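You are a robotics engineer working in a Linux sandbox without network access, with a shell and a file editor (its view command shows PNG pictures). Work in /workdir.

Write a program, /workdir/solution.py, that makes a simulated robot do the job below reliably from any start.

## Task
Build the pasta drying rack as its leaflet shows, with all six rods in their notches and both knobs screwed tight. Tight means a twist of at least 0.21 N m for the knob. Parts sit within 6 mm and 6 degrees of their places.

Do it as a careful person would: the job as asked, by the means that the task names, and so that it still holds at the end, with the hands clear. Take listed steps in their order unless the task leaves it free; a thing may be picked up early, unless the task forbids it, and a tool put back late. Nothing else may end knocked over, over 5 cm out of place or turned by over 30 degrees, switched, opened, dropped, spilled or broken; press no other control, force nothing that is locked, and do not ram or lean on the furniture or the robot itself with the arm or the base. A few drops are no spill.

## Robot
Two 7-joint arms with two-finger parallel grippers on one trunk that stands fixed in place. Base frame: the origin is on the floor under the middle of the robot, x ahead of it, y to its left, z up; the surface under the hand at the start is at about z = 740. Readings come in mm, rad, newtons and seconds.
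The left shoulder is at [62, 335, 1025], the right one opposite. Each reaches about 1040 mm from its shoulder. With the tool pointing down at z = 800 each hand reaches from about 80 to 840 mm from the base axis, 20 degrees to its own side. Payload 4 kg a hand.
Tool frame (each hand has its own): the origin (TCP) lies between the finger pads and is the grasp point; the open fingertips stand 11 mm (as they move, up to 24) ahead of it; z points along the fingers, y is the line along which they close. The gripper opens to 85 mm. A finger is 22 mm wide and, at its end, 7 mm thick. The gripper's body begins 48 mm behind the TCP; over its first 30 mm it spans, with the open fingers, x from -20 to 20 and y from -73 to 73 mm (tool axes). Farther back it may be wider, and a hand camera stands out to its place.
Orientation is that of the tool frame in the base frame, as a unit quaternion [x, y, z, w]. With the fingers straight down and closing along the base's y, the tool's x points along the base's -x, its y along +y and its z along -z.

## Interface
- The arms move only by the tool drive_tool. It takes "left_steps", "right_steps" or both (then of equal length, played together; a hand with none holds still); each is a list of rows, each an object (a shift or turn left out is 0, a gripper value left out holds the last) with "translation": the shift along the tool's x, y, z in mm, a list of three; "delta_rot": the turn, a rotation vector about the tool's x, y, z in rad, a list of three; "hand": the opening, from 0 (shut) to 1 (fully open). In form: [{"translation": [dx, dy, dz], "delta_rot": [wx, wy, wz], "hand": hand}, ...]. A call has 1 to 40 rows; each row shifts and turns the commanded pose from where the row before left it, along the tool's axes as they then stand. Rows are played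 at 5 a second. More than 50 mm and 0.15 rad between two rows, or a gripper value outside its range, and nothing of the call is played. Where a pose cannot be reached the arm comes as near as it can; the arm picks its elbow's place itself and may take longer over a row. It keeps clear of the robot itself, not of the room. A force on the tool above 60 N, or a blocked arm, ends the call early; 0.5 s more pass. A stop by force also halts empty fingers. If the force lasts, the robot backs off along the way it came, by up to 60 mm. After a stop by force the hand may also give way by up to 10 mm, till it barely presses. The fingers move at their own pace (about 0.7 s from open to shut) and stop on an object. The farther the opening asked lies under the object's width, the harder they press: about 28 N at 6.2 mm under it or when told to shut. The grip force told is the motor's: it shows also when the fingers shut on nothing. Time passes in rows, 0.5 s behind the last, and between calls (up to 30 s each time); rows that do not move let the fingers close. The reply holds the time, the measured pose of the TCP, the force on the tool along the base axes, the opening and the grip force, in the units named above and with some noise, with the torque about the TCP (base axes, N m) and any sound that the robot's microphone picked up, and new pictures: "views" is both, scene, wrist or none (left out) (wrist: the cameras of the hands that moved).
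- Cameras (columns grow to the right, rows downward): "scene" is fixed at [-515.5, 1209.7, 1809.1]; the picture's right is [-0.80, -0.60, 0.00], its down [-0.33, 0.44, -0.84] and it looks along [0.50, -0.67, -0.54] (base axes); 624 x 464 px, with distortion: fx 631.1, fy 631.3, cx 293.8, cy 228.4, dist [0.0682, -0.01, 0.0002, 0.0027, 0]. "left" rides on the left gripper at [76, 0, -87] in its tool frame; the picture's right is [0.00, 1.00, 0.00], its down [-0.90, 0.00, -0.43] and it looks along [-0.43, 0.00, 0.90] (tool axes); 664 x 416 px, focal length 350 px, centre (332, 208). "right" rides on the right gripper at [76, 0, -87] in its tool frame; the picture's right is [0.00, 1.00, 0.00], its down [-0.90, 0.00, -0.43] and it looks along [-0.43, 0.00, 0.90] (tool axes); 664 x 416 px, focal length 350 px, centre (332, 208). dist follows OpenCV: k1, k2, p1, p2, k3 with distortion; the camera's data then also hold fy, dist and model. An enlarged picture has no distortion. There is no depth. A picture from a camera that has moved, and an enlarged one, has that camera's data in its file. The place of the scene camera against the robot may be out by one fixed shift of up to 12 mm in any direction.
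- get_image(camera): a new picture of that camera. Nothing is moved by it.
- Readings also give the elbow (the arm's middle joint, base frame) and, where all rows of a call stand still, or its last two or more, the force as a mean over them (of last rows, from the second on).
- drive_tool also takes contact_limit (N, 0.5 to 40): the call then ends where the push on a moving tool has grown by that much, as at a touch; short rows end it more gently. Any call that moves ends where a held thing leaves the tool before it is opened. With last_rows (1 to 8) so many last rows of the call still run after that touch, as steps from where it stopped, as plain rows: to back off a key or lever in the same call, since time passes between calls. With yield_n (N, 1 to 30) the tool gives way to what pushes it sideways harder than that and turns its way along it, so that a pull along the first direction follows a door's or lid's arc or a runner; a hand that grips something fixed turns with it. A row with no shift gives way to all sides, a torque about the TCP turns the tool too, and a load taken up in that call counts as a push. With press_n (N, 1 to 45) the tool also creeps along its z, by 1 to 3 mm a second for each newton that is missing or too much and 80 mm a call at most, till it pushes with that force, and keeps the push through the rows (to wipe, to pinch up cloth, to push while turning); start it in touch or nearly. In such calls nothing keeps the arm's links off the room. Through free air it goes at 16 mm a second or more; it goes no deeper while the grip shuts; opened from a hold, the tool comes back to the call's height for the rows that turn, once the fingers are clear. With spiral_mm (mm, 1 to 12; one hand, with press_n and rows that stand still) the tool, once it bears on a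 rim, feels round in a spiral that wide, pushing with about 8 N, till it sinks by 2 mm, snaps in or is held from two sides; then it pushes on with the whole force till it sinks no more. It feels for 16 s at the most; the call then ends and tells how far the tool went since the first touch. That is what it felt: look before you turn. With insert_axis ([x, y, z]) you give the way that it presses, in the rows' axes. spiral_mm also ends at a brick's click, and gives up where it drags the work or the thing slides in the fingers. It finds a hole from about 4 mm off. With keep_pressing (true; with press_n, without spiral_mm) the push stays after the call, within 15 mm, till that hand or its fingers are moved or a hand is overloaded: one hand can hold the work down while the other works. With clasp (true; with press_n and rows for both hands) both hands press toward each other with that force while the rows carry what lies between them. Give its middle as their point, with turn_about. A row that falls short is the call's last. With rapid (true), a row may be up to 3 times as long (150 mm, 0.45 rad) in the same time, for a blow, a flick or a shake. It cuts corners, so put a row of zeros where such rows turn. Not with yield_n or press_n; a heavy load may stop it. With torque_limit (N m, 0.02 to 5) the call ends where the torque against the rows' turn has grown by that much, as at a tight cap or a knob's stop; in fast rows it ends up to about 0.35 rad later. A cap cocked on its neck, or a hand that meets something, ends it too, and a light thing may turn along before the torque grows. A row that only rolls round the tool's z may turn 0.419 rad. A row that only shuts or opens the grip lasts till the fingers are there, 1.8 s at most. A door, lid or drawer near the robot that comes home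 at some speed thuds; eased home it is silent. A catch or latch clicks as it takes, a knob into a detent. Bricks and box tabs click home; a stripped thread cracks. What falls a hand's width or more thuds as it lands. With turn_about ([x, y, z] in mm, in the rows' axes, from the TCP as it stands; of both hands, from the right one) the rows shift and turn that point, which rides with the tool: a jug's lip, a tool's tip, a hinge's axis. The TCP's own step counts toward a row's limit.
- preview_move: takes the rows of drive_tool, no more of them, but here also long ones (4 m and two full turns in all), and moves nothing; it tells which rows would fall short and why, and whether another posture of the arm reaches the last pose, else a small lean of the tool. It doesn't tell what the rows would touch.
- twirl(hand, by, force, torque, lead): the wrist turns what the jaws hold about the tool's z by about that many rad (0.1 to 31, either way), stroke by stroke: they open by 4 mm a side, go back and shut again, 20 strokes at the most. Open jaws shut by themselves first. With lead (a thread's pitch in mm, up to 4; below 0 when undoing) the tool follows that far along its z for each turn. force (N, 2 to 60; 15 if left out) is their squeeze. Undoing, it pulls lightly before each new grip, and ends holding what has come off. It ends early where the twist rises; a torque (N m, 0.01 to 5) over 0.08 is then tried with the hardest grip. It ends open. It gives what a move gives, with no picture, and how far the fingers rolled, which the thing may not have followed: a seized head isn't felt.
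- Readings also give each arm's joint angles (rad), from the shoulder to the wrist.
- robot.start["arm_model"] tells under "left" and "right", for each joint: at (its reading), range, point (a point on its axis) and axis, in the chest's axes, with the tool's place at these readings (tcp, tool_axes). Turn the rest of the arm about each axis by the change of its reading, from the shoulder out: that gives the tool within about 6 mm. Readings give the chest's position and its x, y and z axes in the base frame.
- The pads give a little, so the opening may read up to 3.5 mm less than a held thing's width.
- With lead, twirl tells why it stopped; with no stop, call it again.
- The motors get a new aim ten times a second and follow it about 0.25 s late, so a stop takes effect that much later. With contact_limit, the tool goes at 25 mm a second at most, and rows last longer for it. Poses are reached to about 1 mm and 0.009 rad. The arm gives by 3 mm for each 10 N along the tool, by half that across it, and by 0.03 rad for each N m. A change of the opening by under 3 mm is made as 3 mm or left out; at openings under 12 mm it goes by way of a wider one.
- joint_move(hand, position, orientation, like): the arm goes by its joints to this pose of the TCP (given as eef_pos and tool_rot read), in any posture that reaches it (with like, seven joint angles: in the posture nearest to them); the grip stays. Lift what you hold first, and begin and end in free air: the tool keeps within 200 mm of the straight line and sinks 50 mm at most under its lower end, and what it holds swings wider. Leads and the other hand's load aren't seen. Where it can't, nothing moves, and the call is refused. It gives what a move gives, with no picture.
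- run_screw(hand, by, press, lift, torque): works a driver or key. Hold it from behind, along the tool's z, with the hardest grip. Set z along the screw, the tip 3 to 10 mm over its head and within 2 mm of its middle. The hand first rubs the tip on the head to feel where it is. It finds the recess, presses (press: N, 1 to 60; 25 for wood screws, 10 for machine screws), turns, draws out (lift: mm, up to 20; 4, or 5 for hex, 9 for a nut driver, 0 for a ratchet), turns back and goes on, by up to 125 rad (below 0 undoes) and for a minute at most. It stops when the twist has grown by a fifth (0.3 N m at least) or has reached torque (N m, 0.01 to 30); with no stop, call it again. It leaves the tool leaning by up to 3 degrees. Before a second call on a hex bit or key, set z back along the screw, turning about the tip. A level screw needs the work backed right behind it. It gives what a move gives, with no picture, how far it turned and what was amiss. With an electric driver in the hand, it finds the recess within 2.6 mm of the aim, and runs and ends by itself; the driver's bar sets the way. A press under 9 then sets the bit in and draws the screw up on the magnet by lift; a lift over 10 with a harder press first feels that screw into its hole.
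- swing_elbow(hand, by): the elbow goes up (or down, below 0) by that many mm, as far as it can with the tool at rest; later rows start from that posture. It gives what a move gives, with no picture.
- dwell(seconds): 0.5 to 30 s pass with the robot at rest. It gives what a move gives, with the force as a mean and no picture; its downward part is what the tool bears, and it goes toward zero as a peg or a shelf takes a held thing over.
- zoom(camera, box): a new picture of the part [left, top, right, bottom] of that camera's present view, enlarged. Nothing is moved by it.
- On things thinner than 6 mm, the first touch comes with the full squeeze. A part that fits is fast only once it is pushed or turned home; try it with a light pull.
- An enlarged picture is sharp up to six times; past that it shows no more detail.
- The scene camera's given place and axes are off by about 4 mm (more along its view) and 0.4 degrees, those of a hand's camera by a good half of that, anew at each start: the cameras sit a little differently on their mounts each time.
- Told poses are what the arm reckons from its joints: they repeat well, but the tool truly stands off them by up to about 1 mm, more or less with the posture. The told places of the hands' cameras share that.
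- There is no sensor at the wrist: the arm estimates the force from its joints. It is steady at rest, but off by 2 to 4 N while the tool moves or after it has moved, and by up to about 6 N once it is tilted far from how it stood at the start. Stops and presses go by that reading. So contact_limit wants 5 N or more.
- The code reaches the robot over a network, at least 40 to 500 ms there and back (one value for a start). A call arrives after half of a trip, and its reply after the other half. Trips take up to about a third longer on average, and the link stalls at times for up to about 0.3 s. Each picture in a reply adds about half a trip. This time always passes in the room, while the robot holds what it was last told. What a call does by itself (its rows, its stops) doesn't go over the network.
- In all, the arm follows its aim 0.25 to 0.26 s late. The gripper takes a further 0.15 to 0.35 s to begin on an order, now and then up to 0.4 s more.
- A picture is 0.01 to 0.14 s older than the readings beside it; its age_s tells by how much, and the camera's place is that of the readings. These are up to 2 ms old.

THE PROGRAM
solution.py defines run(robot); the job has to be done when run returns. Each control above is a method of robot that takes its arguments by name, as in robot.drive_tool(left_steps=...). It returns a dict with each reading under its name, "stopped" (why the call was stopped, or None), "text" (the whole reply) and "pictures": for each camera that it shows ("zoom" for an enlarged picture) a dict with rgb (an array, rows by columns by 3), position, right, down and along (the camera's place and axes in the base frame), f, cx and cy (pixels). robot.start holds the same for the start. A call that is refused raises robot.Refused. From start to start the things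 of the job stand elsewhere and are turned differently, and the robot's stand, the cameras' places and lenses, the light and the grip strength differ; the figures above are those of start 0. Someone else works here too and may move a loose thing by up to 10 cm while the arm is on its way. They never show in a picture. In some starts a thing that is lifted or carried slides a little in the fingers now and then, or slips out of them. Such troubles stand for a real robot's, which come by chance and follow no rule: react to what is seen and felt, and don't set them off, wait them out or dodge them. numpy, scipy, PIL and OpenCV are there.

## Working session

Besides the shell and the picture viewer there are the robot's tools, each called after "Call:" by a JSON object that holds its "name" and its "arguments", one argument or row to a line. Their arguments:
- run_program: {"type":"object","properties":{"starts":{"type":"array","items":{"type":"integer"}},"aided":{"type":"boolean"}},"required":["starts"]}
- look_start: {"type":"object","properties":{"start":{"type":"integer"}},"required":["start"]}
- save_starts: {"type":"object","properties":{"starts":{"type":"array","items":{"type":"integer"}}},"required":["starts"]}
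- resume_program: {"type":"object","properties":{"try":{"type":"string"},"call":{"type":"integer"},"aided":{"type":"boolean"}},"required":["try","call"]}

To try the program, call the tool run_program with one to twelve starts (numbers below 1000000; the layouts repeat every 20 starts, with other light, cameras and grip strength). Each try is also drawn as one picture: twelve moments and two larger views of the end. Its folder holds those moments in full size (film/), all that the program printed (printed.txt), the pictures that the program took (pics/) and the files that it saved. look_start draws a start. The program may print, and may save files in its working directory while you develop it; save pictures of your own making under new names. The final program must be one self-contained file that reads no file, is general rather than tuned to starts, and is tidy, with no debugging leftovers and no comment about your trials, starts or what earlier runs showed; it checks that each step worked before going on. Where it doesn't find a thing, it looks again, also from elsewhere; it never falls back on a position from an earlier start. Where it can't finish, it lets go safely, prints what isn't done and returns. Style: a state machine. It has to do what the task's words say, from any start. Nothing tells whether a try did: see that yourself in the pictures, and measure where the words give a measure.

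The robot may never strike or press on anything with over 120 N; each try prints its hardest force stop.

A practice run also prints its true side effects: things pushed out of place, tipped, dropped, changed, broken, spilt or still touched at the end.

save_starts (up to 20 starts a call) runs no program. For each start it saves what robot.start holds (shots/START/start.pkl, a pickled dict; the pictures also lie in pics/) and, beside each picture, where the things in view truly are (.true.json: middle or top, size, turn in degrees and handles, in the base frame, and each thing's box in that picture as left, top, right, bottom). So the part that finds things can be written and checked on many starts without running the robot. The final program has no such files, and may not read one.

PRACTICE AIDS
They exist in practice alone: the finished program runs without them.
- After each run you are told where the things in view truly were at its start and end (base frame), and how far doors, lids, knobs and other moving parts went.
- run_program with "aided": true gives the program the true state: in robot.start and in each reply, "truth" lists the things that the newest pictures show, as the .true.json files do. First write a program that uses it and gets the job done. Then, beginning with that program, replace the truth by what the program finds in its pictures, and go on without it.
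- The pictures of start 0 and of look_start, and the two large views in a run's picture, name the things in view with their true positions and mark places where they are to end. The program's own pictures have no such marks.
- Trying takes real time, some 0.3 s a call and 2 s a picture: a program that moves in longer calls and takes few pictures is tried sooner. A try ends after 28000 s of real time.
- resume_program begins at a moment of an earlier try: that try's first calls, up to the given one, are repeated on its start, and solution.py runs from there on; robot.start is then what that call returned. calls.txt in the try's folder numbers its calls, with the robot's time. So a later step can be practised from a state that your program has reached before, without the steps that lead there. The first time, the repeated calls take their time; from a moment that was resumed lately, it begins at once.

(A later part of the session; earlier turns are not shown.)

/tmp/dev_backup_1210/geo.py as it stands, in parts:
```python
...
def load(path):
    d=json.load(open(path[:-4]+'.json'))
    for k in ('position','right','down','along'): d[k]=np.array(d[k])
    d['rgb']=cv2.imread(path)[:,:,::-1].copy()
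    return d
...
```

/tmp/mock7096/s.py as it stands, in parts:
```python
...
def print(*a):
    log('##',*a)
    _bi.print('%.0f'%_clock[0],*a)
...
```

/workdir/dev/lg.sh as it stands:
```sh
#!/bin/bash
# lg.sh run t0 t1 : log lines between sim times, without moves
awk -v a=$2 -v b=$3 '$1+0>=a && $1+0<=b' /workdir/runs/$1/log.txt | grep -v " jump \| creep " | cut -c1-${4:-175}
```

```bash
cd /workdir; dev/lg.sh 021_start66 130 1060 | grep -v "best .*\[.*,.*,.*,.*,.*,.*,.*\] \[" | grep -v "^ *[0-9.]*       [rnk]" | awk '!/\* \[/ || !(s[$1]++)' | cut -c1-165 | head -150
```

```text
 137.7 calibrated right 4 [1.16 -0.03 -1.66 0.13 0.19 0.09] [456.7, 163.0, 794.9] [29.3, -0.0, 0.0]
 137.7 FOUND 132s 0 built; 0 trays; base [456.7, 163.0, 794.9] [29.3, -0.0, 0.0]
 137.7       post [491.4, 355.0, 768.8] [89.5, 0.1, 90.2] err 7
 137.7       post [491.3, 416.5, 769.2] [89.5, 0.3, 90.1] err 7
 137.7 STATE choose call 59
 137.7 STATE approach call 59 post left tilt 40/49 [491.3, 416.5, 769.2] [89.5, 0.3, 90.1] -> [557.0, 219.3, 870.9] [29.3, -0.0, 0.0]
 183.7    best post [16, 17] [495.6, 416.1, 766.4] [89.6, 0.3, 89.9] d [-0.35 -2.74 4.40 -0.18 0.07 -0.01] sup 0.92 len 444
 183.7    best post [16, 17] [495.7, 416.1, 766.3] [89.6, 0.2, 90.0] d [0.01 -0.14 0.01 0.12 -0.01 -0.20] sup 0.92 len 444
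 183.7    best post [16, 17] [495.3, 354.2, 766.5] [89.6, 0.6, 90.0] d [-0.75 -2.26 3.94 -0.29 0.14 -0.46] sup 0.88 len 564
 183.7    best post [16, 17] [495.3, 354.1, 766.3] [89.6, 0.5, 90.1] d [-0.10 -0.18 0.00 0.12 -0.07 -0.55] sup 0.88 len 564
 183.7    best arm [16, 17] [498.8, 484.1, 763.4] [-90.5, -1.0, 0.1] d [-0.28 3.06 -3.33 -0.28 -1.29 -0.11] sup 0.84 len 722
 183.7    best arm [16, 17] [498.8, 484.2, 763.0] [-90.5, -0.7, -0.2] d [-0.08 -0.05 -0.37 -0.22 -0.72 0.03] sup 0.84 len 719
 183.7 STATE pick call 69
 189.3   descended [[-0.2, -0.34, 0.37]] dt 3.1
 191.2   guarded left left [-0.2  0.4 -0.4] F [1.4 1.  0.3]
 198.1    fit post* [18] [-29.9, -0.7, -6.6] [90.1, 0.1, -129.5] d [-0.74 0.06 0.46 0.11 -0.03 0.09] sup 0.86 len 179
 198.1 STATE align call 80
 207.5    fit post* [19] [-29.9, -0.7, -6.6] [90.1, 0.1, -129.5] d [0.03 -0.02 -0.02 -0.03 0.01 -0.00] sup 0.65 len 179
 207.5    best post [19] [-18.1, -0.5, -3.9] [89.9, -0.2, -135.4] d [0.26 1.44 1.40 9.14 0.30 -0.02] sup 0.86 len 198
 213.4    fit post* [20] [-25.9, -0.4, -4.7] [90.0, -0.0, -128.1] d [0.13 -0.11 -0.30 -0.18 0.20 -0.01] sup 0.81 len 191
 213.4    fit base [20] [452.5, 167.5, 794.8] [28.6, -0.1, 0.1] d [-1.45 5.98 -0.13 0.09 -0.06 -0.73] sup 0.95 len 380
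 215.9    fit post* [21] [-25.8, -0.3, -4.5] [90.0, -0.0, -128.2] d [0.11 -0.05 -0.26 -0.08 0.05 -0.01] sup 0.87 len 166
 215.9    fit base [20, 21] [452.6, 166.6, 794.5] [28.8, -0.1, 0.2] d [-0.39 -0.87 -0.25 0.07 -0.05 0.21] sup 0.90 len 700
 217.2 STATE insert call 92
 227.3   descended [[-0.03, -0.01, 0.17]] dt 10.1
 228.9    STOP left stopped in row 5 (left hand): the force on the tool changed by as much as was asked; the commanded pose now lies on the row's line, as far along 
 228.9   guarded left left [-0.1  0.6 37.7] F [-2.1  0.6 -4. ]
 230.1    fit post* [22] [-25.3, -0.4, -4.1] [90.0, -0.0, -128.2] d [-0.04 -0.03 -0.62 -0.04 -0.05 0.00] sup 0.91 len 166
 236.9    STOP left stopped in row 1 (left hand): it sank and bears again, or is held from two sides; the commanded pose is now the measured one
 238.1    fit post* [23] [-25.3, -0.4, -4.1] [90.0, -0.0, -128.3] d [-0.08 -0.03 0.00 -0.04 0.04 0.01] sup 0.85 len 77
 241.2 STATE check call 111
 245.2    best post [24, 25] [553.8, 218.5, 872.2] [29.0, -0.4, 0.5] d [-0.50 -3.74 -0.00 0.45 -0.25 0.06] sup 0.89 len 464
 245.2    fit base [24, 25] [452.4, 165.1, 793.8] [28.7, -0.1, 0.2] d [-0.84 -1.26 -0.69 0.01 0.04 -0.12] sup 0.74 len 1040
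 245.2 ## misfit check post [2.7 0.6] [553.8 218.5 872.2] ([557.0, 220.0, 870.0], 29.0, 0)
 245.2 STATE choose call 116
 245.2 STATE approach call 116 post left tilt 40/50 [495.3, 354.1, 766.3] [89.6, 0.5, 90.1] -> [351.6, 109.6, 869.7] [-151.3, 0.1, -0.2]
 257.6    best post [26, 27] [495.7, 354.1, 766.1] [89.5, 0.4, 90.2] d [0.00 -0.22 0.43 0.16 -0.03 0.15] sup 0.89 len 457
 257.6    best post [26, 27] [495.7, 354.2, 766.0] [89.5, 0.3, 90.3] d [0.02 -0.07 0.02 0.08 -0.00 -0.29] sup 0.89 len 459
 257.6 STATE pick call 123
 266.4   descended [[0.12, -0.7, -0.07]] dt 6.5
 268.3   guarded left left [-0.4 -0.4  0.4] F [0.6 1.6 0.7]
 272.2 ## PICK: the fingers missed the post
 272.2 STATE recover call 135
 277.7 STATE survey call 139
 345.4 FOUND 193s 1 built; 2 trays; base [456.7, 165.4, 791.6] [29.0, -0.6, 0.3]
 345.4       post [472.5, 411.9, 768.1] [92.0, -1.3, 89.8] err 4
 345.4 STATE choose call 176
 345.4 STATE approach call 176 post left tilt 39/50 [472.5, 411.9, 768.1] [92.0, -1.3, 89.8] -> [355.6, 109.0, 866.4] [-151.0, 0.6, -0.3]
 390.6    best post [37, 38] [470.9, 409.6, 766.0] [92.0, 0.1, 89.9] d [-2.32 -2.09 -1.66 0.14 -0.05 -1.46] sup 0.89 len 477
 390.6    best post [37, 38] [470.9, 409.6, 765.8] [91.9, 0.1, 90.1] d [-0.01 -0.18 0.01 0.15 -0.01 -0.10] sup 0.89 len 477
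 390.6 STATE pick call 184
 403.5   descended [[-0.08, -0.62, 0.07]] dt 10.4
 405.4   guarded left left [-0.1  0.6 -0.5] F [1.3 1.1 0.7]
 412.1    fit post* [39] [-30.1, -0.6, -6.7] [89.9, 0.1, -129.9] d [-0.63 0.03 0.87 0.05 0.06 0.07] sup 0.74 len 179
 412.1 STATE align call 203
 429.2    fit post* [40] [-29.8, -0.2, -6.5] [89.9, 0.0, -129.9] d [0.39 0.04 -0.37 0.02 0.05 -0.05] sup 0.88 len 170
 432.9    fit post* [41] [-29.9, -0.7, -6.5] [90.1, 0.2, -129.9] d [-0.42 -0.06 0.10 -0.06 -0.25 0.05] sup 0.83 len 178
 432.9    fit base [41] [457.3, 167.9, 791.3] [27.5, -0.7, 0.3] d [1.71 1.90 -0.31 0.07 -0.09 -1.50] sup 0.74 len 446
 435.4    fit post* [42] [-29.8, -0.8, -6.4] [90.2, 0.3, -129.9] d [-0.18 -0.03 -0.10 -0.03 -0.14 0.02] sup 0.87 len 178
 435.4    fit base [41, 42] [457.0, 168.1, 791.3] [27.4, -0.8, 0.4] d [-0.21 0.28 -0.05 0.07 -0.10 -0.12] sup 0.69 len 758
 436.7 STATE insert call 217
 446.6   descended [[0.29, -0.37, 2.81]] dt 9.9
 447.9    STOP left stopped in row 3 (left hand): the force on the tool changed by as much as was asked; the commanded pose now lies on the row's line, as far along 
 447.9   guarded left left [ 0.8 -1.1 43.8] F [ 0.3 -0.2 -0.4]
 449.1    fit post* [43] [-30.0, -1.0, -6.5] [90.3, 0.4, -130.0] d [-0.14 -0.04 0.12 -0.04 -0.14 0.03] sup 0.89 len 178
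 466.8    >> left the left tool went since the first touch: [0.2, 0.8, -0.2]
 468.0    fit post* [44] [-30.2, -1.0, -6.6] [90.3, 0.5, -130.1] d [-0.06 -0.07 0.23 -0.10 -0.10 0.02] sup 0.89 len 178
 479.3   descended [[0.23, -0.05, 2.89]] dt 10.0
 480.6    STOP left stopped in row 3 (left hand): the force on the tool changed by as much as was asked; the commanded pose now lies on the row's line, as far along 
 480.6   guarded left left [ 0.6 -0.6 43.9] F [ 0.4 -0.2 -1.2]
 481.9    fit post* [45] [-30.1, -1.1, -6.5] [90.3, 0.5, -130.1] d [-0.04 -0.03 -0.08 -0.04 -0.01 0.01] sup 0.92 len 178
 499.6    >> left the left tool went since the first touch: [0.2, 0.6, -0.1]
 500.8    fit post* [46] [-30.2, -1.1, -6.5] [90.4, 0.5, -130.2] d [-0.01 -0.04 -0.02 -0.05 -0.04 0.01] sup 0.89 len 178
 508.5   descended [[-0.31, 0.16, 2.5]] dt 6.4
 509.8    STOP left stopped in row 3 (left hand): the force on the tool changed by as much as was asked; the commanded pose now lies on the row's line, as far along 
 509.8   guarded left left [ 0.1 -0.6 43.5] F [ 1.5 -0.2 -0.9]
 511.0    fit post* [47] [-30.1, -1.1, -6.4] [90.3, 0.5, -130.2] d [0.01 -0.02 -0.07 -0.02 0.02 0.00] sup 0.92 len 178
 528.5    >> left the left tool went since the first touch: [0.3, 0.4, -0.6]
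 529.6    fit post* [48] [-30.3, -1.1, -6.5] [90.4, 0.6, -130.3] d [-0.02 -0.07 0.22 -0.10 -0.04 0.01] sup 0.89 len 178
 540.9   descended [[-0.26, 0.14, 2.62]] dt 10.0
 542.2    STOP left stopped in row 3 (left hand): the force on the tool changed by as much as was asked; the commanded pose now lies on the row's line, as far along 
 542.2   guarded left left [-0.3 -0.2 43.6] F [ 0.4  0.3 -2.5]
 543.4    fit post* [49] [-30.3, -1.1, -6.5] [90.3, 0.6, -130.3] d [0.01 -0.02 -0.01 -0.04 0.03 0.00] sup 0.91 len 178
 561.1    >> left the left tool went since the first touch: [-0.3, -0.5, -0.2]
 562.3    fit post* [50] [-30.5, -1.0, -6.5] [90.3, 0.5, -130.4] d [0.08 -0.04 0.17 -0.05 0.08 -0.01] sup 0.90 len 178
 569.9   descended [[-0.13, -0.19, 2.72]] dt 6.3
 571.2    STOP left stopped in row 3 (left hand): the force on the tool changed by as much as was asked; the commanded pose now lies on the row's line, as far along 
 571.2   guarded left left [ 0.4 -0.6 43.5] F [ 2.5 -0.9 -1. ]
 572.5    fit post* [51] [-30.5, -1.1, -6.5] [90.3, 0.6, -130.4] d [-0.06 -0.02 -0.01 -0.03 -0.08 0.02] sup 0.91 len 178
 590.2    >> left the left tool went since the first touch: [-1.4, -0.1, -0.4]
 591.4    fit post* [52] [-30.8, -1.0, -6.7] [90.3, 0.5, -130.5] d [0.06 -0.06 0.34 -0.09 0.08 -0.01] sup 0.86 len 178
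 593.8 STATE align call 300
 596.2    fit post* [53] [-30.7, -1.0, -6.6] [90.3, 0.5, -130.6] d [0.03 -0.03 -0.13 -0.05 0.02 0.00] sup 0.90 len 178
 599.8    fit post* [54] [-30.8, -1.1, -6.6] [90.3, 0.5, -130.6] d [-0.07 -0.04 0.09 -0.06 -0.06 0.01] sup 0.89 len 178
 599.8    fit base [54] [458.3, 168.0, 791.0] [27.2, -0.9, 0.4] d [1.15 -0.72 -0.24 0.01 -0.09 -0.13] sup 0.78 len 447
 602.4    fit post* [55] [-30.7, -1.1, -6.5] [90.3, 0.6, -130.6] d [-0.07 -0.00 -0.17 -0.01 -0.08 0.01] sup 0.90 len 178
 602.4    fit base [54, 55] [458.4, 167.5, 791.3] [27.3, -1.0, 0.5] d [-0.18 -0.49 0.31 0.11 -0.11 0.02] sup 0.70 len 800
 603.9 STATE insert call 311
 610.1   descended [[-0.34, -0.14, 2.94]] dt 6.2
 611.5    STOP left stopped in row 3 (left hand): the force on the tool changed by as much as was asked; the commanded pose now lies on the row's line, as far along 
 611.5   guarded left left [ 0.1 -0.2 44. ] F [-0.1 -0.6 -1.1]
 612.6    fit post* [56] [-30.7, -1.1, -6.5] [90.3, 0.6, -130.6] d [0.01 0.00 0.01 -0.00 -0.00 0.01] sup 0.91 len 178
 631.5    STOP left stopped in row 1 (left hand): it sank and bears again, or is held from two sides; the commanded pose is now the measured one
 632.7    fit post* [57] [-30.7, -1.1, -6.5] [90.3, 0.6, -130.6] d [0.05 0.02 -0.00 0.02 0.04 -0.01] sup 0.76 len 120
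 644.6   descended [[-0.66, -0.28, -0.39]] dt 10.2
 647.6    STOP left stopped in row 11 (left hand): the force on the tool changed by as much as was asked; the commanded pose now lies on the row's line, as far along
 647.6   guarded left left [ 0.3 -0.9 22. ] F [ 1.2 -1.1 -6.2]
 648.8    fit post* [58] [-30.7, -1.1, -6.5] [90.5, 0.7, -130.6] d [0.03 0.01 0.00 0.01 -0.17 -0.00] sup 0.75 len 127
 666.3    >> left the left tool went since the first touch: [0.4, 1.6, -2.9]
 667.5    fit post* [59] [-30.7, -1.1, -6.5] [90.4, 0.7, -130.6] d [-0.06 0.02 0.00 0.02 0.02 0.01] sup 0.72 len 120
 679.2   descended [[-0.62, -0.04, 0.11]] dt 10.0
 681.9    STOP left stopped in row 10 (left hand): the force on the tool changed by as much as was asked; the commanded pose now lies on the row's line, as far along
 681.9   guarded left left [-0.4 -1.2 22.8] F [-0.9 -0.8 -5.6]
 683.1    fit post* [60] [-30.7, -1.1, -6.6] [90.5, 0.7, -130.6] d [0.00 0.01 -0.00 0.01 -0.08 -0.00] sup 0.79 len 127
 700.4    >> left the left tool went since the first touch: [-0.9, 2.6, -4.1]
 701.6    fit post* [61] [-30.6, -1.1, -6.6] [90.4, 0.6, -130.5] d [0.03 0.03 -0.00 0.03 0.10 -0.01] sup 0.70 len 120
 713.2   descended [[0.69, 0.07, -0.56]] dt 10.0
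 715.9    STOP left stopped in row 10 (left hand): the force on the tool changed by as much as was asked; the commanded pose now lies on the row's line, as far along
 715.9   guarded left left [ 0.  -0.4 23.5] F [ 1.  -1.2 -4.2]
 717.1    fit post* [62] [-30.6, -1.1, -6.6] [90.5, 0.7, -130.5] d [-0.01 0.03 0.00 0.03 -0.06 0.00] sup 0.72 len 134
 734.8    >> left the left tool went since the first touch: [-0.6, 1.5, -3.8]
 736.0    fit post* [63] [-30.6, -1.1, -6.6] [90.5, 0.7, -130.5] d [-0.01 0.02 -0.00 0.03 -0.01 -0.00] sup 0.75 len 120
 747.6   descended [[0.06, 0.06, 0.63]] dt 10.0
 750.2    STOP left stopped in row 10 (left hand): the force on the tool changed by as much as was asked; the commanded pose now lies on the row's line, as far along
 750.2   guarded left left [-0.5 -1.  24.6] F [-1.2 -1.1 -7.2]
 751.4    fit post* [64] [-30.6, -1.1, -6.6] [90.5, 0.7, -130.4] d [0.02 0.04 0.00 0.04 0.00 -0.00] sup 0.74 len 134
 769.1    >> left the left tool went since the first touch: [3.5, 1.0, -4.0]
 770.3    fit post* [65] [-30.6, -1.1, -6.7] [90.4, 0.7, -130.4] d [-0.05 0.02 0.00 0.03 0.02 0.01] sup 0.73 len 127
 782.0   descended [[0.98, 0.94, -0.49]] dt 10.0
 784.7    STOP left stopped in row 10 (left hand): the force on the tool changed by as much as was asked; the commanded pose now lies on the row's line, as far along
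 784.7   guarded left left [ 0.1 -0.4 24.3] F [ 0.2 -0.7 -4. ]
 785.9    fit post* [66] [-30.5, -1.1, -6.7] [90.4, 0.7, -130.4] d [0.06 0.03 0.00 0.03 0.02 -0.01] sup 0.76 len 134
 803.4    >> left the left tool went since the first touch: [1.0, 1.5, -3.6]
 804.6    fit post* [67] [-30.5, -1.1, -6.7] [90.4, 0.6, -130.3] d [0.03 0.04 0.00 0.05 0.07 -0.01] sup 0.74 len 127
 809.2   descended [[-0.08, 0.2, 0.19]] dt 2.9
 811.8    STOP left stopped in row 10 (left hand): the force on the tool changed by as much as was asked; the commanded pose now lies on the row's line, as far along
 811.8   guarded left left [-1.1 -0.8 22.5] F [-0.4 -1.1 -4.8]
 813.1    fit post* [68] [-30.5, -1.1, -6.7] [90.5, 0.7, -130.3] d [-0.05 0.04 -0.00 0.06 -0.17 0.00] sup 0.75 len 135
 830.3    >> left the left tool went since the first touch: [-0.1, -5.5, -4.1]
 831.6    fit post* [69] [-30.5, -1.2, -6.8] [90.5, 0.7, -130.2] d [-0.12 0.02 0.00 0.02 0.02 0.01] sup 0.72 len 127
 836.1   descended [[0.16, 0.21, -0.3]] dt 2.9
 839.0    STOP left stopped in row 11 (left hand): the force on the tool changed by as much as was asked; the commanded pose now lies on the row's line, as far along
 839.0   guarded left left [-0.5 -0.1 21.6] F [ 1.4 -0.3 -4.5]
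 840.2    fit post* [70] [-30.5, -1.2, -6.8] [90.6, 0.8, -130.2] d [-0.02 0.02 -0.00 0.02 -0.10 0.00] sup 0.78 len 127
 857.7    >> left the left tool went since the first touch: [0.0, 0.0, -2.4]
 858.9    fit post* [71] [-30.4, -1.3, -6.8] [90.6, 0.8, -130.2] d [-0.03 0.03 0.00 0.03 -0.01 0.00] sup 0.76 len 120
 870.7   descended [[1.14, 0.19, 0.42]] dt 10.1
 873.4    STOP left stopped in row 10 (left hand): the force on the tool changed by as much as was asked; the commanded pose now lies on the row's line, as far along
 873.4   guarded left left [-0.4  0.4 23.4] F [ 0.7 -0.2 -6.3]
 874.6    fit post* [72] [-30.4, -1.3, -6.8] [90.7, 0.9, -130.2] d [-0.02 0.04 -0.00 0.04 -0.13 0.00] sup 0.76 len 131
```

View /workdir/runs/021_start66/film.png

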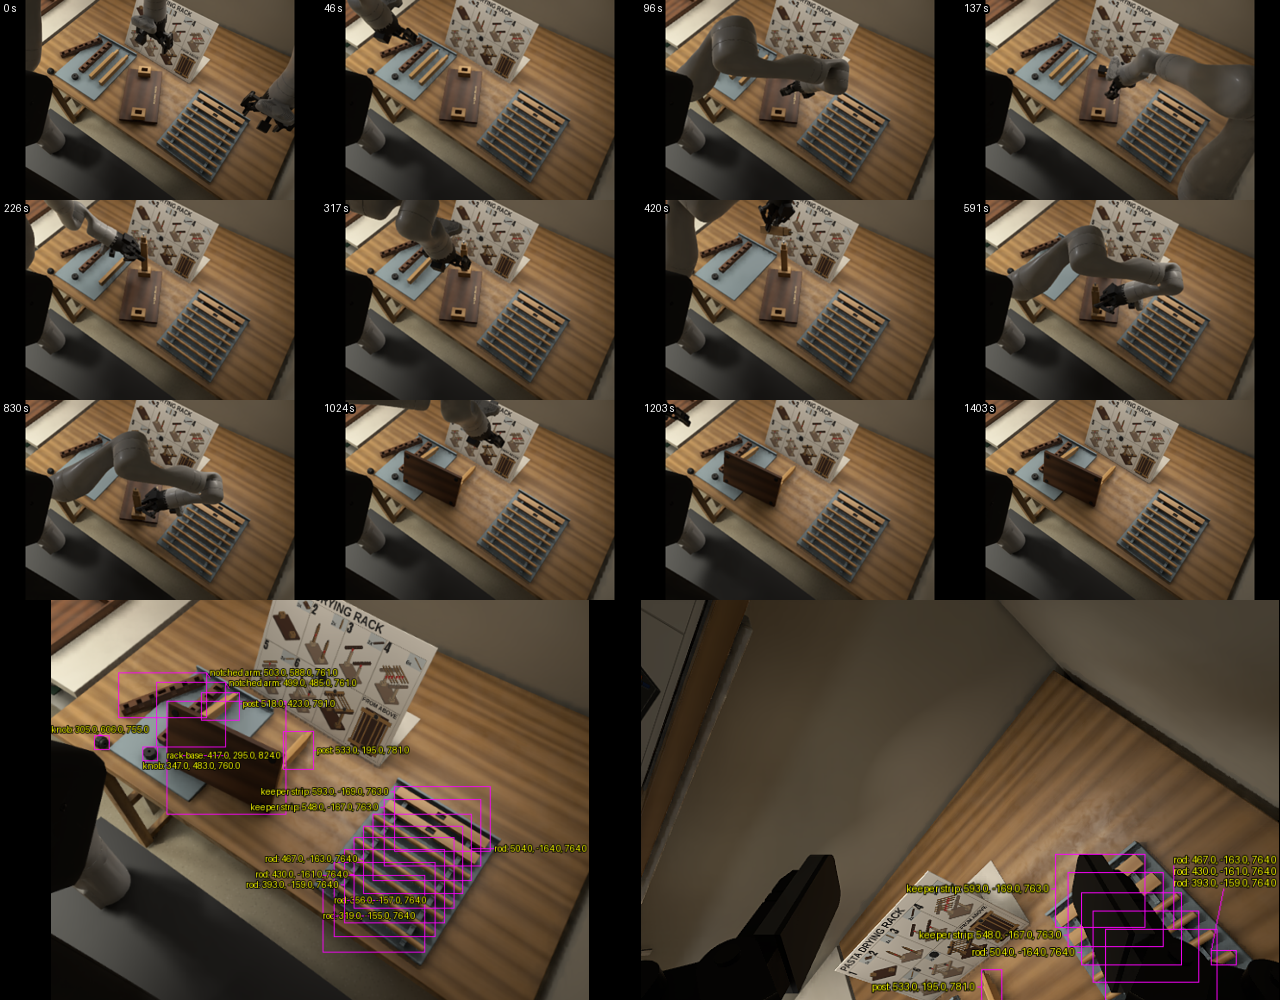

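```bash
cd /workdir; grep -H "calibrated" runs/02[01]_*/log.txt | cut -c10-150; dev/lg.sh 021_start66 0 137 | head -20; cat dev/devhooks.py
```

```text
start48/log.txt: 107.3 calibrated left 4 [2.41 -1.92 -6.89 0.27 0.12 0.07] [394.1, 157.4, 791.7] [25.8, -0.0, 0.2]
start48/log.txt: 154.5 calibrated right 4 [-0.49 1.71 -3.88 -0.26 0.52 0.05] [394.7, 156.8, 793.3] [25.9, 0.0, 0.0]
start49/log.txt:  99.2 calibrated left 4 [0.83 -0.61 0.83 0.03 0.10 0.04] [399.6, 81.5, 793.4] [14.0, -0.0, 0.0]
start49/log.txt: 153.6 calibrated right 4 [0.43 -3.16 0.25 0.28 -0.15 -0.00] [400.2, 81.9, 792.8] [13.6, 0.1, 0.0]
start50/log.txt:  92.3 calibrated left 4 [-1.31 -2.12 -0.04 -0.16 0.18 -0.14] [437.7, 167.2, 793.4] [87.5, 0.1, 0.0]
start50/log.txt: 132.5 calibrated right 4 [0.55 0.70 -4.22 -0.39 -0.17 -0.13] [436.7, 167.2, 793.2] [87.7, 0.0, 0.0]
start51/log.txt: 102.4 calibrated left 4 [-0.30 -0.50 7.36 -0.05 -0.17 -0.14] [392.5, 199.0, 793.1] [167.3, 0.1, 0.0]
start51/log.txt: 145.0 calibrated right 4 [0.50 -2.61 -0.21 -0.17 -0.19 -0.13] [392.4, 199.7, 793.5] [167.4, 0.1, 0.2]
start52/log.txt:  95.4 calibrated left 4 [-0.78 0.70 0.85 -0.11 0.04 -0.11] [413.4, 86.5, 793.7] [83.5, -0.0, -0.1]
start52/log.txt: 145.8 calibrated right 4 [-0.46 -3.26 -5.45 -0.30 -0.10 0.05] [412.8, 86.7, 793.2] [83.4, 0.0, -0.0]
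start53/log.txt:  99.1 calibrated left 4 [0.40 -0.31 1.37 0.05 -0.22 -0.17] [403.9, 86.2, 794.0] [69.8, 0.2, 0.1]
start53/log.txt: 152.1 calibrated right 4 [-2.10 2.23 0.68 0.10 -0.06 -0.24] [404.1, 86.1, 793.9] [69.9, 0.1, 0.1]
start54/log.txt:  94.0 calibrated left 4 [2.80 -0.91 1.19 -0.11 -0.29 -0.05] [379.5, 98.6, 792.8] [2.4, 0.1, -0.3]
start54/log.txt: 145.5 calibrated right 4 [0.03 -0.70 0.93 0.16 -0.17 -0.17] [378.5, 98.5, 794.0] [2.3, 0.1, -0.2]
start55/log.txt:  91.0 calibrated left 4 [-0.20 -0.81 -2.46 -0.20 0.19 0.01] [394.0, 170.8, 793.6] [163.6, -0.1, 0.1]
start55/log.txt: 131.2 calibrated right 4 [-1.78 -0.43 -0.40 -0.16 0.08 0.10] [394.7, 172.0, 793.2] [163.4, -0.0, 0.1]
start56/log.txt: 101.9 calibrated left 4 [-2.54 1.20 2.75 0.08 -0.01 -0.10] [405.8, 135.3, 794.0] [30.4, 0.1, 0.1]
start56/log.txt: 145.6 calibrated right 4 [-1.95 3.06 -2.86 -0.20 0.07 0.03] [404.9, 135.4, 794.3] [30.4, 0.1, -0.0]
start57/log.txt: 103.1 calibrated left 4 [-0.12 -0.14 -1.00 0.09 0.07 -0.06] [411.4, 35.8, 794.1] [88.2, -0.0, 0.1]
start57/log.txt: 163.3 calibrated right 4 [0.07 -2.48 2.12 0.14 -0.14 0.15] [411.6, 35.9, 794.0] [88.1, 0.1, 0.1]
start58/log.txt:  96.4 calibrated left 4 [2.28 1.98 0.23 0.11 -0.04 -0.06] [477.7, 165.1, 792.5] [0.1, 0.1, -0.0]
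start58/log.txt: 139.4 calibrated right 4 [-1.19 -4.05 -0.74 -0.10 -0.12 -0.08] [478.7, 165.2, 791.6] [-0.1, 0.1, -0.1]
start59/log.txt:  97.3 calibrated left 4 [-1.18 1.87 -0.78 0.20 0.39 0.04] [397.9, 179.6, 793.0] [174.6, -0.0, 0.1]
start59/log.txt: 139.6 calibrated right 4 [-0.07 0.93 -1.75 0.08 -0.05 -0.05] [398.5, 180.0, 793.5] [174.5, 0.1, 0.2]
start60/log.txt:  93.0 calibrated left 4 [0.37 -1.17 -0.01 -0.03 -0.11 -0.23] [402.6, 39.2, 794.1] [14.0, 0.1, 0.1]
start60/log.txt: 147.6 calibrated right 4 [-2.01 1.88 2.19 0.04 0.24 -0.01] [402.9, 39.3, 794.3] [13.9, 0.2, 0.1]
start61/log.txt:  93.8 calibrated left 4 [-0.10 1.75 3.46 -0.18 -0.32 -0.00] [417.5, 122.4, 795.7] [92.4, -0.0, -0.1]
start61/log.txt: 141.5 calibrated right 4 [0.72 0.00 0.70 -0.24 0.01 0.25] [418.3, 122.1, 794.7] [92.2, 0.0, -0.0]
start62/log.txt:  98.2 calibrated left 4 [-0.73 1.36 1.51 -0.14 -0.01 0.14] [396.3, 149.5, 794.6] [75.3, -0.0, -0.1]
start62/log.txt: 142.1 calibrated right 4 [-2.05 -1.27 4.76 0.24 0.04 -0.09] [396.1, 149.7, 793.8] [75.5, -0.2, 0.1]
start63/log.txt:  93.0 calibrated left 4 [-0.49 -0.23 4.01 -0.14 -0.00 0.06] [436.8, 142.6, 794.3] [96.2, 0.0, -0.1]
start63/log.txt: 134.1 calibrated right 4 [0.22 2.14 -1.42 -0.18 -0.11 -0.08] [436.2, 141.4, 794.5] [96.0, 0.1, 0.1]
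start64/log.txt: 106.5 calibrated left 4 [-0.94 -1.18 -1.93 0.09 -0.00 -0.14] [386.2, 132.6, 792.5] [163.2, -0.0, 0.2]
start64/log.txt: 161.2 calibrated right 4 [-0.35 -1.62 -2.77 0.06 -0.16 0.16] [386.4, 132.1, 793.4] [163.5, -0.1, 0.3]
start65/log.txt: 102.5 calibrated left 4 [-0.59 -2.76 3.36 -0.23 0.17 0.13] [444.7, 125.0, 793.9] [16.9, 0.0, 0.0]
start65/log.txt: 146.6 calibrated right 4 [0.56 0.18 0.69 -0.34 -0.22 -0.04] [445.0, 124.6, 794.2] [16.8, 0.1, -0.1]
start66/log.txt:  96.9 calibrated left 4 [0.68 2.70 0.18 -0.10 0.09 0.39] [455.4, 164.6, 795.2] [28.7, -0.2, 0.2]
start66/log.txt: 137.7 calibrated right 4 [1.16 -0.03 -1.66 0.13 0.19 0.09] [456.7, 163.0, 794.9] [29.3, -0.0, 0.0]
start67/log.txt: 101.6 calibrated left 4 [1.41 -0.32 2.75 -0.23 -0.19 -0.10] [432.8, 129.9, 794.6] [86.1, 0.0, -0.1]
start67/log.txt: 146.9 calibrated right 4 [0.10 0.34 -3.39 -0.01 0.17 -0.14] [431.9, 129.0, 793.5] [85.7, 0.0, 0.1]
   0.0 STATE survey call 0
  55.3    best base [1, 2, 3, 4, 5, 6, 7] [456.3, 166.0, 794.6] [29.2, -0.3, 0.3] d [0.22 -1.08 0.56 0.27 -0.29 -0.80] sup 0.57 len 8870
  55.3    best base [1, 2, 3, 4, 5, 6, 7] [492.2, 185.8, 794.7] [29.1, -0.1, 0.3] d [-2.52 -0.70 0.69 0.31 -0.12 0.58] sup 0.33 len 8942
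  55.3    best base [1, 2, 3, 4, 5, 6, 7] [409.7, -372.5, 799.4] [-2.7, -0.1, 0.1] d [-8.33 3.48 5.38 0.14 -0.05 -2.66] sup 0.29 len 3489
  55.3    best base [1, 2, 3, 4, 5, 6, 7] [531.2, -378.6, 793.3] [0.1, 0.0, 0.1] d [-0.80 1.42 -0.69 0.08 0.02 0.06] sup 0.18 len 4096
  96.9 calibrated left 4 [0.68 2.70 0.18 -0.10 0.09 0.39] [455.4, 164.6, 795.2] [28.7, -0.2, 0.2]


import pickle as _pk, time as _tm, os as _os, builtins as _bi
_log=open('log.txt','w',buffering=1); _n=[0]; _clock=[0]; VERBOSE=[True]; _fits=open('fits.pkl','wb')
def log(*a):
    _bi.print('%6.1f'%_clock[0],*a,file=_log)
def print(*a):
    log('##',*a)
    _bi.print('%.0f'%_clock[0],*a)
def show(T):
    return '%s %s'%(np.round(T[:3,3],1).tolist(),np.round(Rotation.from_matrix(T[:3,:3]).as_euler('ZYX',degrees=True),1).tolist())
def sh6(six): return '['+' '.join('%.2f'%x for x in six*[1,1,1,57.3,57.3,57.3])+']'
np.set_printoptions(precision=2,suppress=True,linewidth=200)
import warnings; warnings.filterwarnings('ignore','Gimbal')
_look=Hand.look
def _look2(self,*a,**k):
    v=_look(self,*a,**k); _n[0]+=1; v.n=_n[0]
    _pk.dump(dict(png=cv2.imencode('.png',v.rgb)[1],f=v.focal,c=v.centre,camera=v.camera,tool=v.tool,width=v.width,side=self.side,
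                  load=self.load and (self.load.kind.name,self.load.pose)),open('v%03d.pkl'%v.n,'wb'))
    return v
Hand.look=_look2
_fit=Fit.__init__
def _fit2(self,views,shape,guess,deviation,screens=(),*a,**k):
    _fit(self,views,shape,guess,deviation,screens,*a,**k)
    if VERBOSE[0]:
        ns=[getattr(v,'n',0) for v in views]; held=bool(views) and views[0].tool is LEVEL
        log('   fit',shape.name+'*'*held,ns,show(self.pose),'d',sh6(untwist(inv(guess)@self.pose)),'sup %.2f len %d'%(self.support,self.length))
        _pk.dump((ns,shape.name,guess,deviation,self.pose,[(s.name,p) for s,p in screens],self.support,held),_fits); _fits.flush()
Fit.__init__=_fit2
_cal=calibrate
def calibrate(hand,*a):
    VERBOSE[0]=False; m=hand.mount
    try: p=_cal(hand,*a)
    finally: VERBOSE[0]=True
    log('calibrated',hand.side,len(a[0]),sh6(untwist(inv(m)@hand.mount)),show(p)); return p
_read=Hand.read
def _read2(self,reply):
    self.reply=reply; _clock[0]=reply['clock']
    if reply['stopped']: log('   STOP',self.side,reply['stopped'][:150])
    extra=[l for l in reply['text'].split('\n') if l.strip() and not l.startswith(('left_','right_','clock','chest','left joints','right joints'))]
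    if extra and not reply['stopped']: log('   >>',self.side,' | '.join(extra)[:300])
    _read(self,reply)
Hand.read=_read2
_jump=Hand.jump
def _jump2(self,goal,joints):
    t=_clock[0]; _jump(self,goal,joints)
    log('  jump',self.side,show(goal),'dq %.2f'%np.abs(self.joints-joints).max(),'dt %.1f'%(_clock[0]-t))
Hand.jump=_jump2
_drive=Hand.drive
def _drive2(self,goal,pace=30.0,**o):
    _drive(self,goal,pace,**o)
    if o: log('  guarded',self.side,'left',(self.tool[:3,3]-goal[:3,3]).round(1),'F',self.force)
Hand.drive=_drive2
_descend=Hand.descend
def _descend2(self,goal,points,*a,**k):
    t=_clock[0]; _descend(self,goal,points,*a,**k)
    log('  descended',(apply(self.tool,points)-apply(goal,points)).round(2).tolist(),'dt %.1f'%(_clock[0]-t))
Hand.descend=_descend2
_rest=Hand.rest
def _rest2(self):
    T=self.tool; s=self.still; _rest(self)
    if not s and gap(T,self.tool)[0]>0.15: log('  creep',sh6(untwist(inv(T)@self.tool)))
Hand.rest=_rest2
```

```bash
cd /workdir; ls runs/021_start66 runs/021_start66/pics | head -30; for s in 56 57 58 59 60 61 62 63 64 65 66 67; do f=$(ls runs/021_start$s/pics/*left*.json | head -1); python3 -c "
import json,sys; d=json.load(open('$f')); print($s,{k:v for k,v in d.items() if k not in('position','right','down','along')})"; done
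```

```text
runs/021_start66:
calls.txt
film
film.png
fits.pkl
log.txt
pics
printed.txt
s0000_survey.pkl
s0059_approach.pkl
s0059_choose.pkl
s0069_pick.pkl
s0080_align.pkl
s0092_insert.pkl
s0111_check.pkl
s0116_approach.pkl
s0116_choose.pkl
s0123_pick.pkl
s0135_recover.pkl
s0139_survey.pkl
s0176_approach.pkl
s0176_choose.pkl
s0184_pick.pkl
s0203_align.pkl
s0217_insert.pkl
s0300_align.pkl
s0311_insert.pkl
s0478_recover.pkl
s0480_lay_down.pkl
s0492_choose.pkl
56 {'f': 349.9, 'cx': 332.0, 'cy': 208.0, 'age_s': 0.029}
57 {'f': 349.9, 'cx': 332.0, 'cy': 208.0, 'age_s': 0.047}
58 {'f': 349.9, 'cx': 332.0, 'cy': 208.0, 'age_s': 0.035}
59 {'f': 349.9, 'cx': 332.0, 'cy': 208.0, 'age_s': 0.041}
60 {'f': 349.9, 'cx': 332.0, 'cy': 208.0, 'age_s': 0.028}
61 {'f': 349.9, 'cx': 332.0, 'cy': 208.0, 'age_s': 0.019}
62 {'f': 349.9, 'cx': 332.0, 'cy': 208.0, 'age_s': 0.025}
63 {'f': 349.9, 'cx': 332.0, 'cy': 208.0, 'age_s': 0.041}
64 {'f': 349.9, 'cx': 332.0, 'cy': 208.0, 'age_s': 0.023}
65 {'f': 349.9, 'cx': 332.0, 'cy': 208.0, 'age_s': 0.109}
66 {'f': 349.9, 'cx': 332.0, 'cy': 208.0, 'age_s': 0.025}
67 {'f': 349.9, 'cx': 332.0, 'cy': 208.0, 'age_s': 0.025}
```

```bash
cd /workdir; python3 dev/ov.py 021_start66 2 0.9 8 9 10 11 2>&1 | tail -3; cat dev/ov.py dev/dbg.py
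```

```text
# usage: ov.py run cols scale n1 n2 ...  -> dev/m1.png with the fits drawn
import glob
for f in sorted(glob.glob('dev/p[1-6]_*.py'))+['dev/dbg.py']: exec(open(f).read())
sys.path.insert(0,'dev'); from mont import mont
run=sys.argv[1]; run=run if '/' in run else glob.glob('runs/'+run+'*')[0]
F=loadfits(run); ims=[]; ns=[int(a) for a in sys.argv[4:]]
for n in ns:
    v=loadview(run,n); items=[(SH[f[1]],v.tool@f[4] if f[7] else f[4]) for f in F if n in f[0] and f[1] in SH][-4:]
    ims.append(overlay(v,items,scale=float(sys.argv[3])))
mont(ims,'dev/m1.png',int(sys.argv[2]),1,ns)
import pickle,sys,glob,json
def overlay(view,items,out=None,scale=1,screens=(),gamma=0.75):
    im=cv2.resize(view.rgb[:,:,::-1],None,fx=scale,fy=scale,interpolation=cv2.INTER_CUBIC)
    im=(255*(im/255.)**gamma).astype(np.uint8)
    for k,(shape,pose) in enumerate(items):
        l,_,_=edge_points(shape,apply(inv(pose),view.camera[:3,3]),max(1.0,5*np.median(view.project(pose[None,:3,3])[1])/view.focal/scale))
        P=apply(pose,l); P=P[view.sees(P,list(items)+list(screens))]
        for u in view.project(P)[0]*scale-0.5:
            cv2.circle(im,(int(u[0]*16),int(u[1]*16)),8,[(0,255,0),(255,255,0),(255,0,255),(0,255,255)][k%4],-1,cv2.LINE_AA,4)
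    if out: cv2.imwrite(out,im)
    return im
def told_camera(p):
    u,_,vt=np.linalg.svd(np.c_[p['right'],p['down'],p['along']]); return frame(u@vt,p['position'])
def show(T):
    return '%s %s'%(np.round(T[:3,3],2).tolist(),np.round(Rotation.from_matrix(T[:3,:3]).as_euler('ZYX',degrees=True),2).tolist())
np.set_printoptions(precision=2,suppress=True,linewidth=200)
def loadview(run,n):
    d=pickle.load(open(f'{run}/v{n:03d}.pkl','rb'))
    v=View(dict(rgb=cv2.imdecode(d['png'],1),f=d['f'],cx=d['c'][0],cy=d['c'][1]),d['camera'],d['tool'],d['width']); v.n=n
    return v
def loadfits(run):
    out=[]
    with open(run+'/fits.pkl','rb') as f:
        while True:
            try: out.append(pickle.load(f))
            except EOFError: return out
SH={s.name:s for s in list(globals().values()) if isinstance(s,Shape)}
def ortho(view,z,origin,size,res=1.0):
    """picture of plane z; origin pose (x up, y left), size (nx, ny) mm centred"""
    xs=(size[0]/2-(np.arange(int(size[0]/res))+.5)*res); ys=(size[1]/2-(np.arange(int(size[1]/res))+.5)*res)
    P=apply(origin,np.stack(np.broadcast_arrays(xs[:,None],ys[None],0),-1).reshape(-1,3)); P[:,2]=z
    px=view.project(P)[0].reshape(len(xs),len(ys),2)
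    im=cv2.remap(view.rgb[:,:,::-1].copy(),(px-0.5).astype(np.float32),None,cv2.INTER_CUBIC)
    return (255*(im/255.)**0.7).astype(np.uint8)
```

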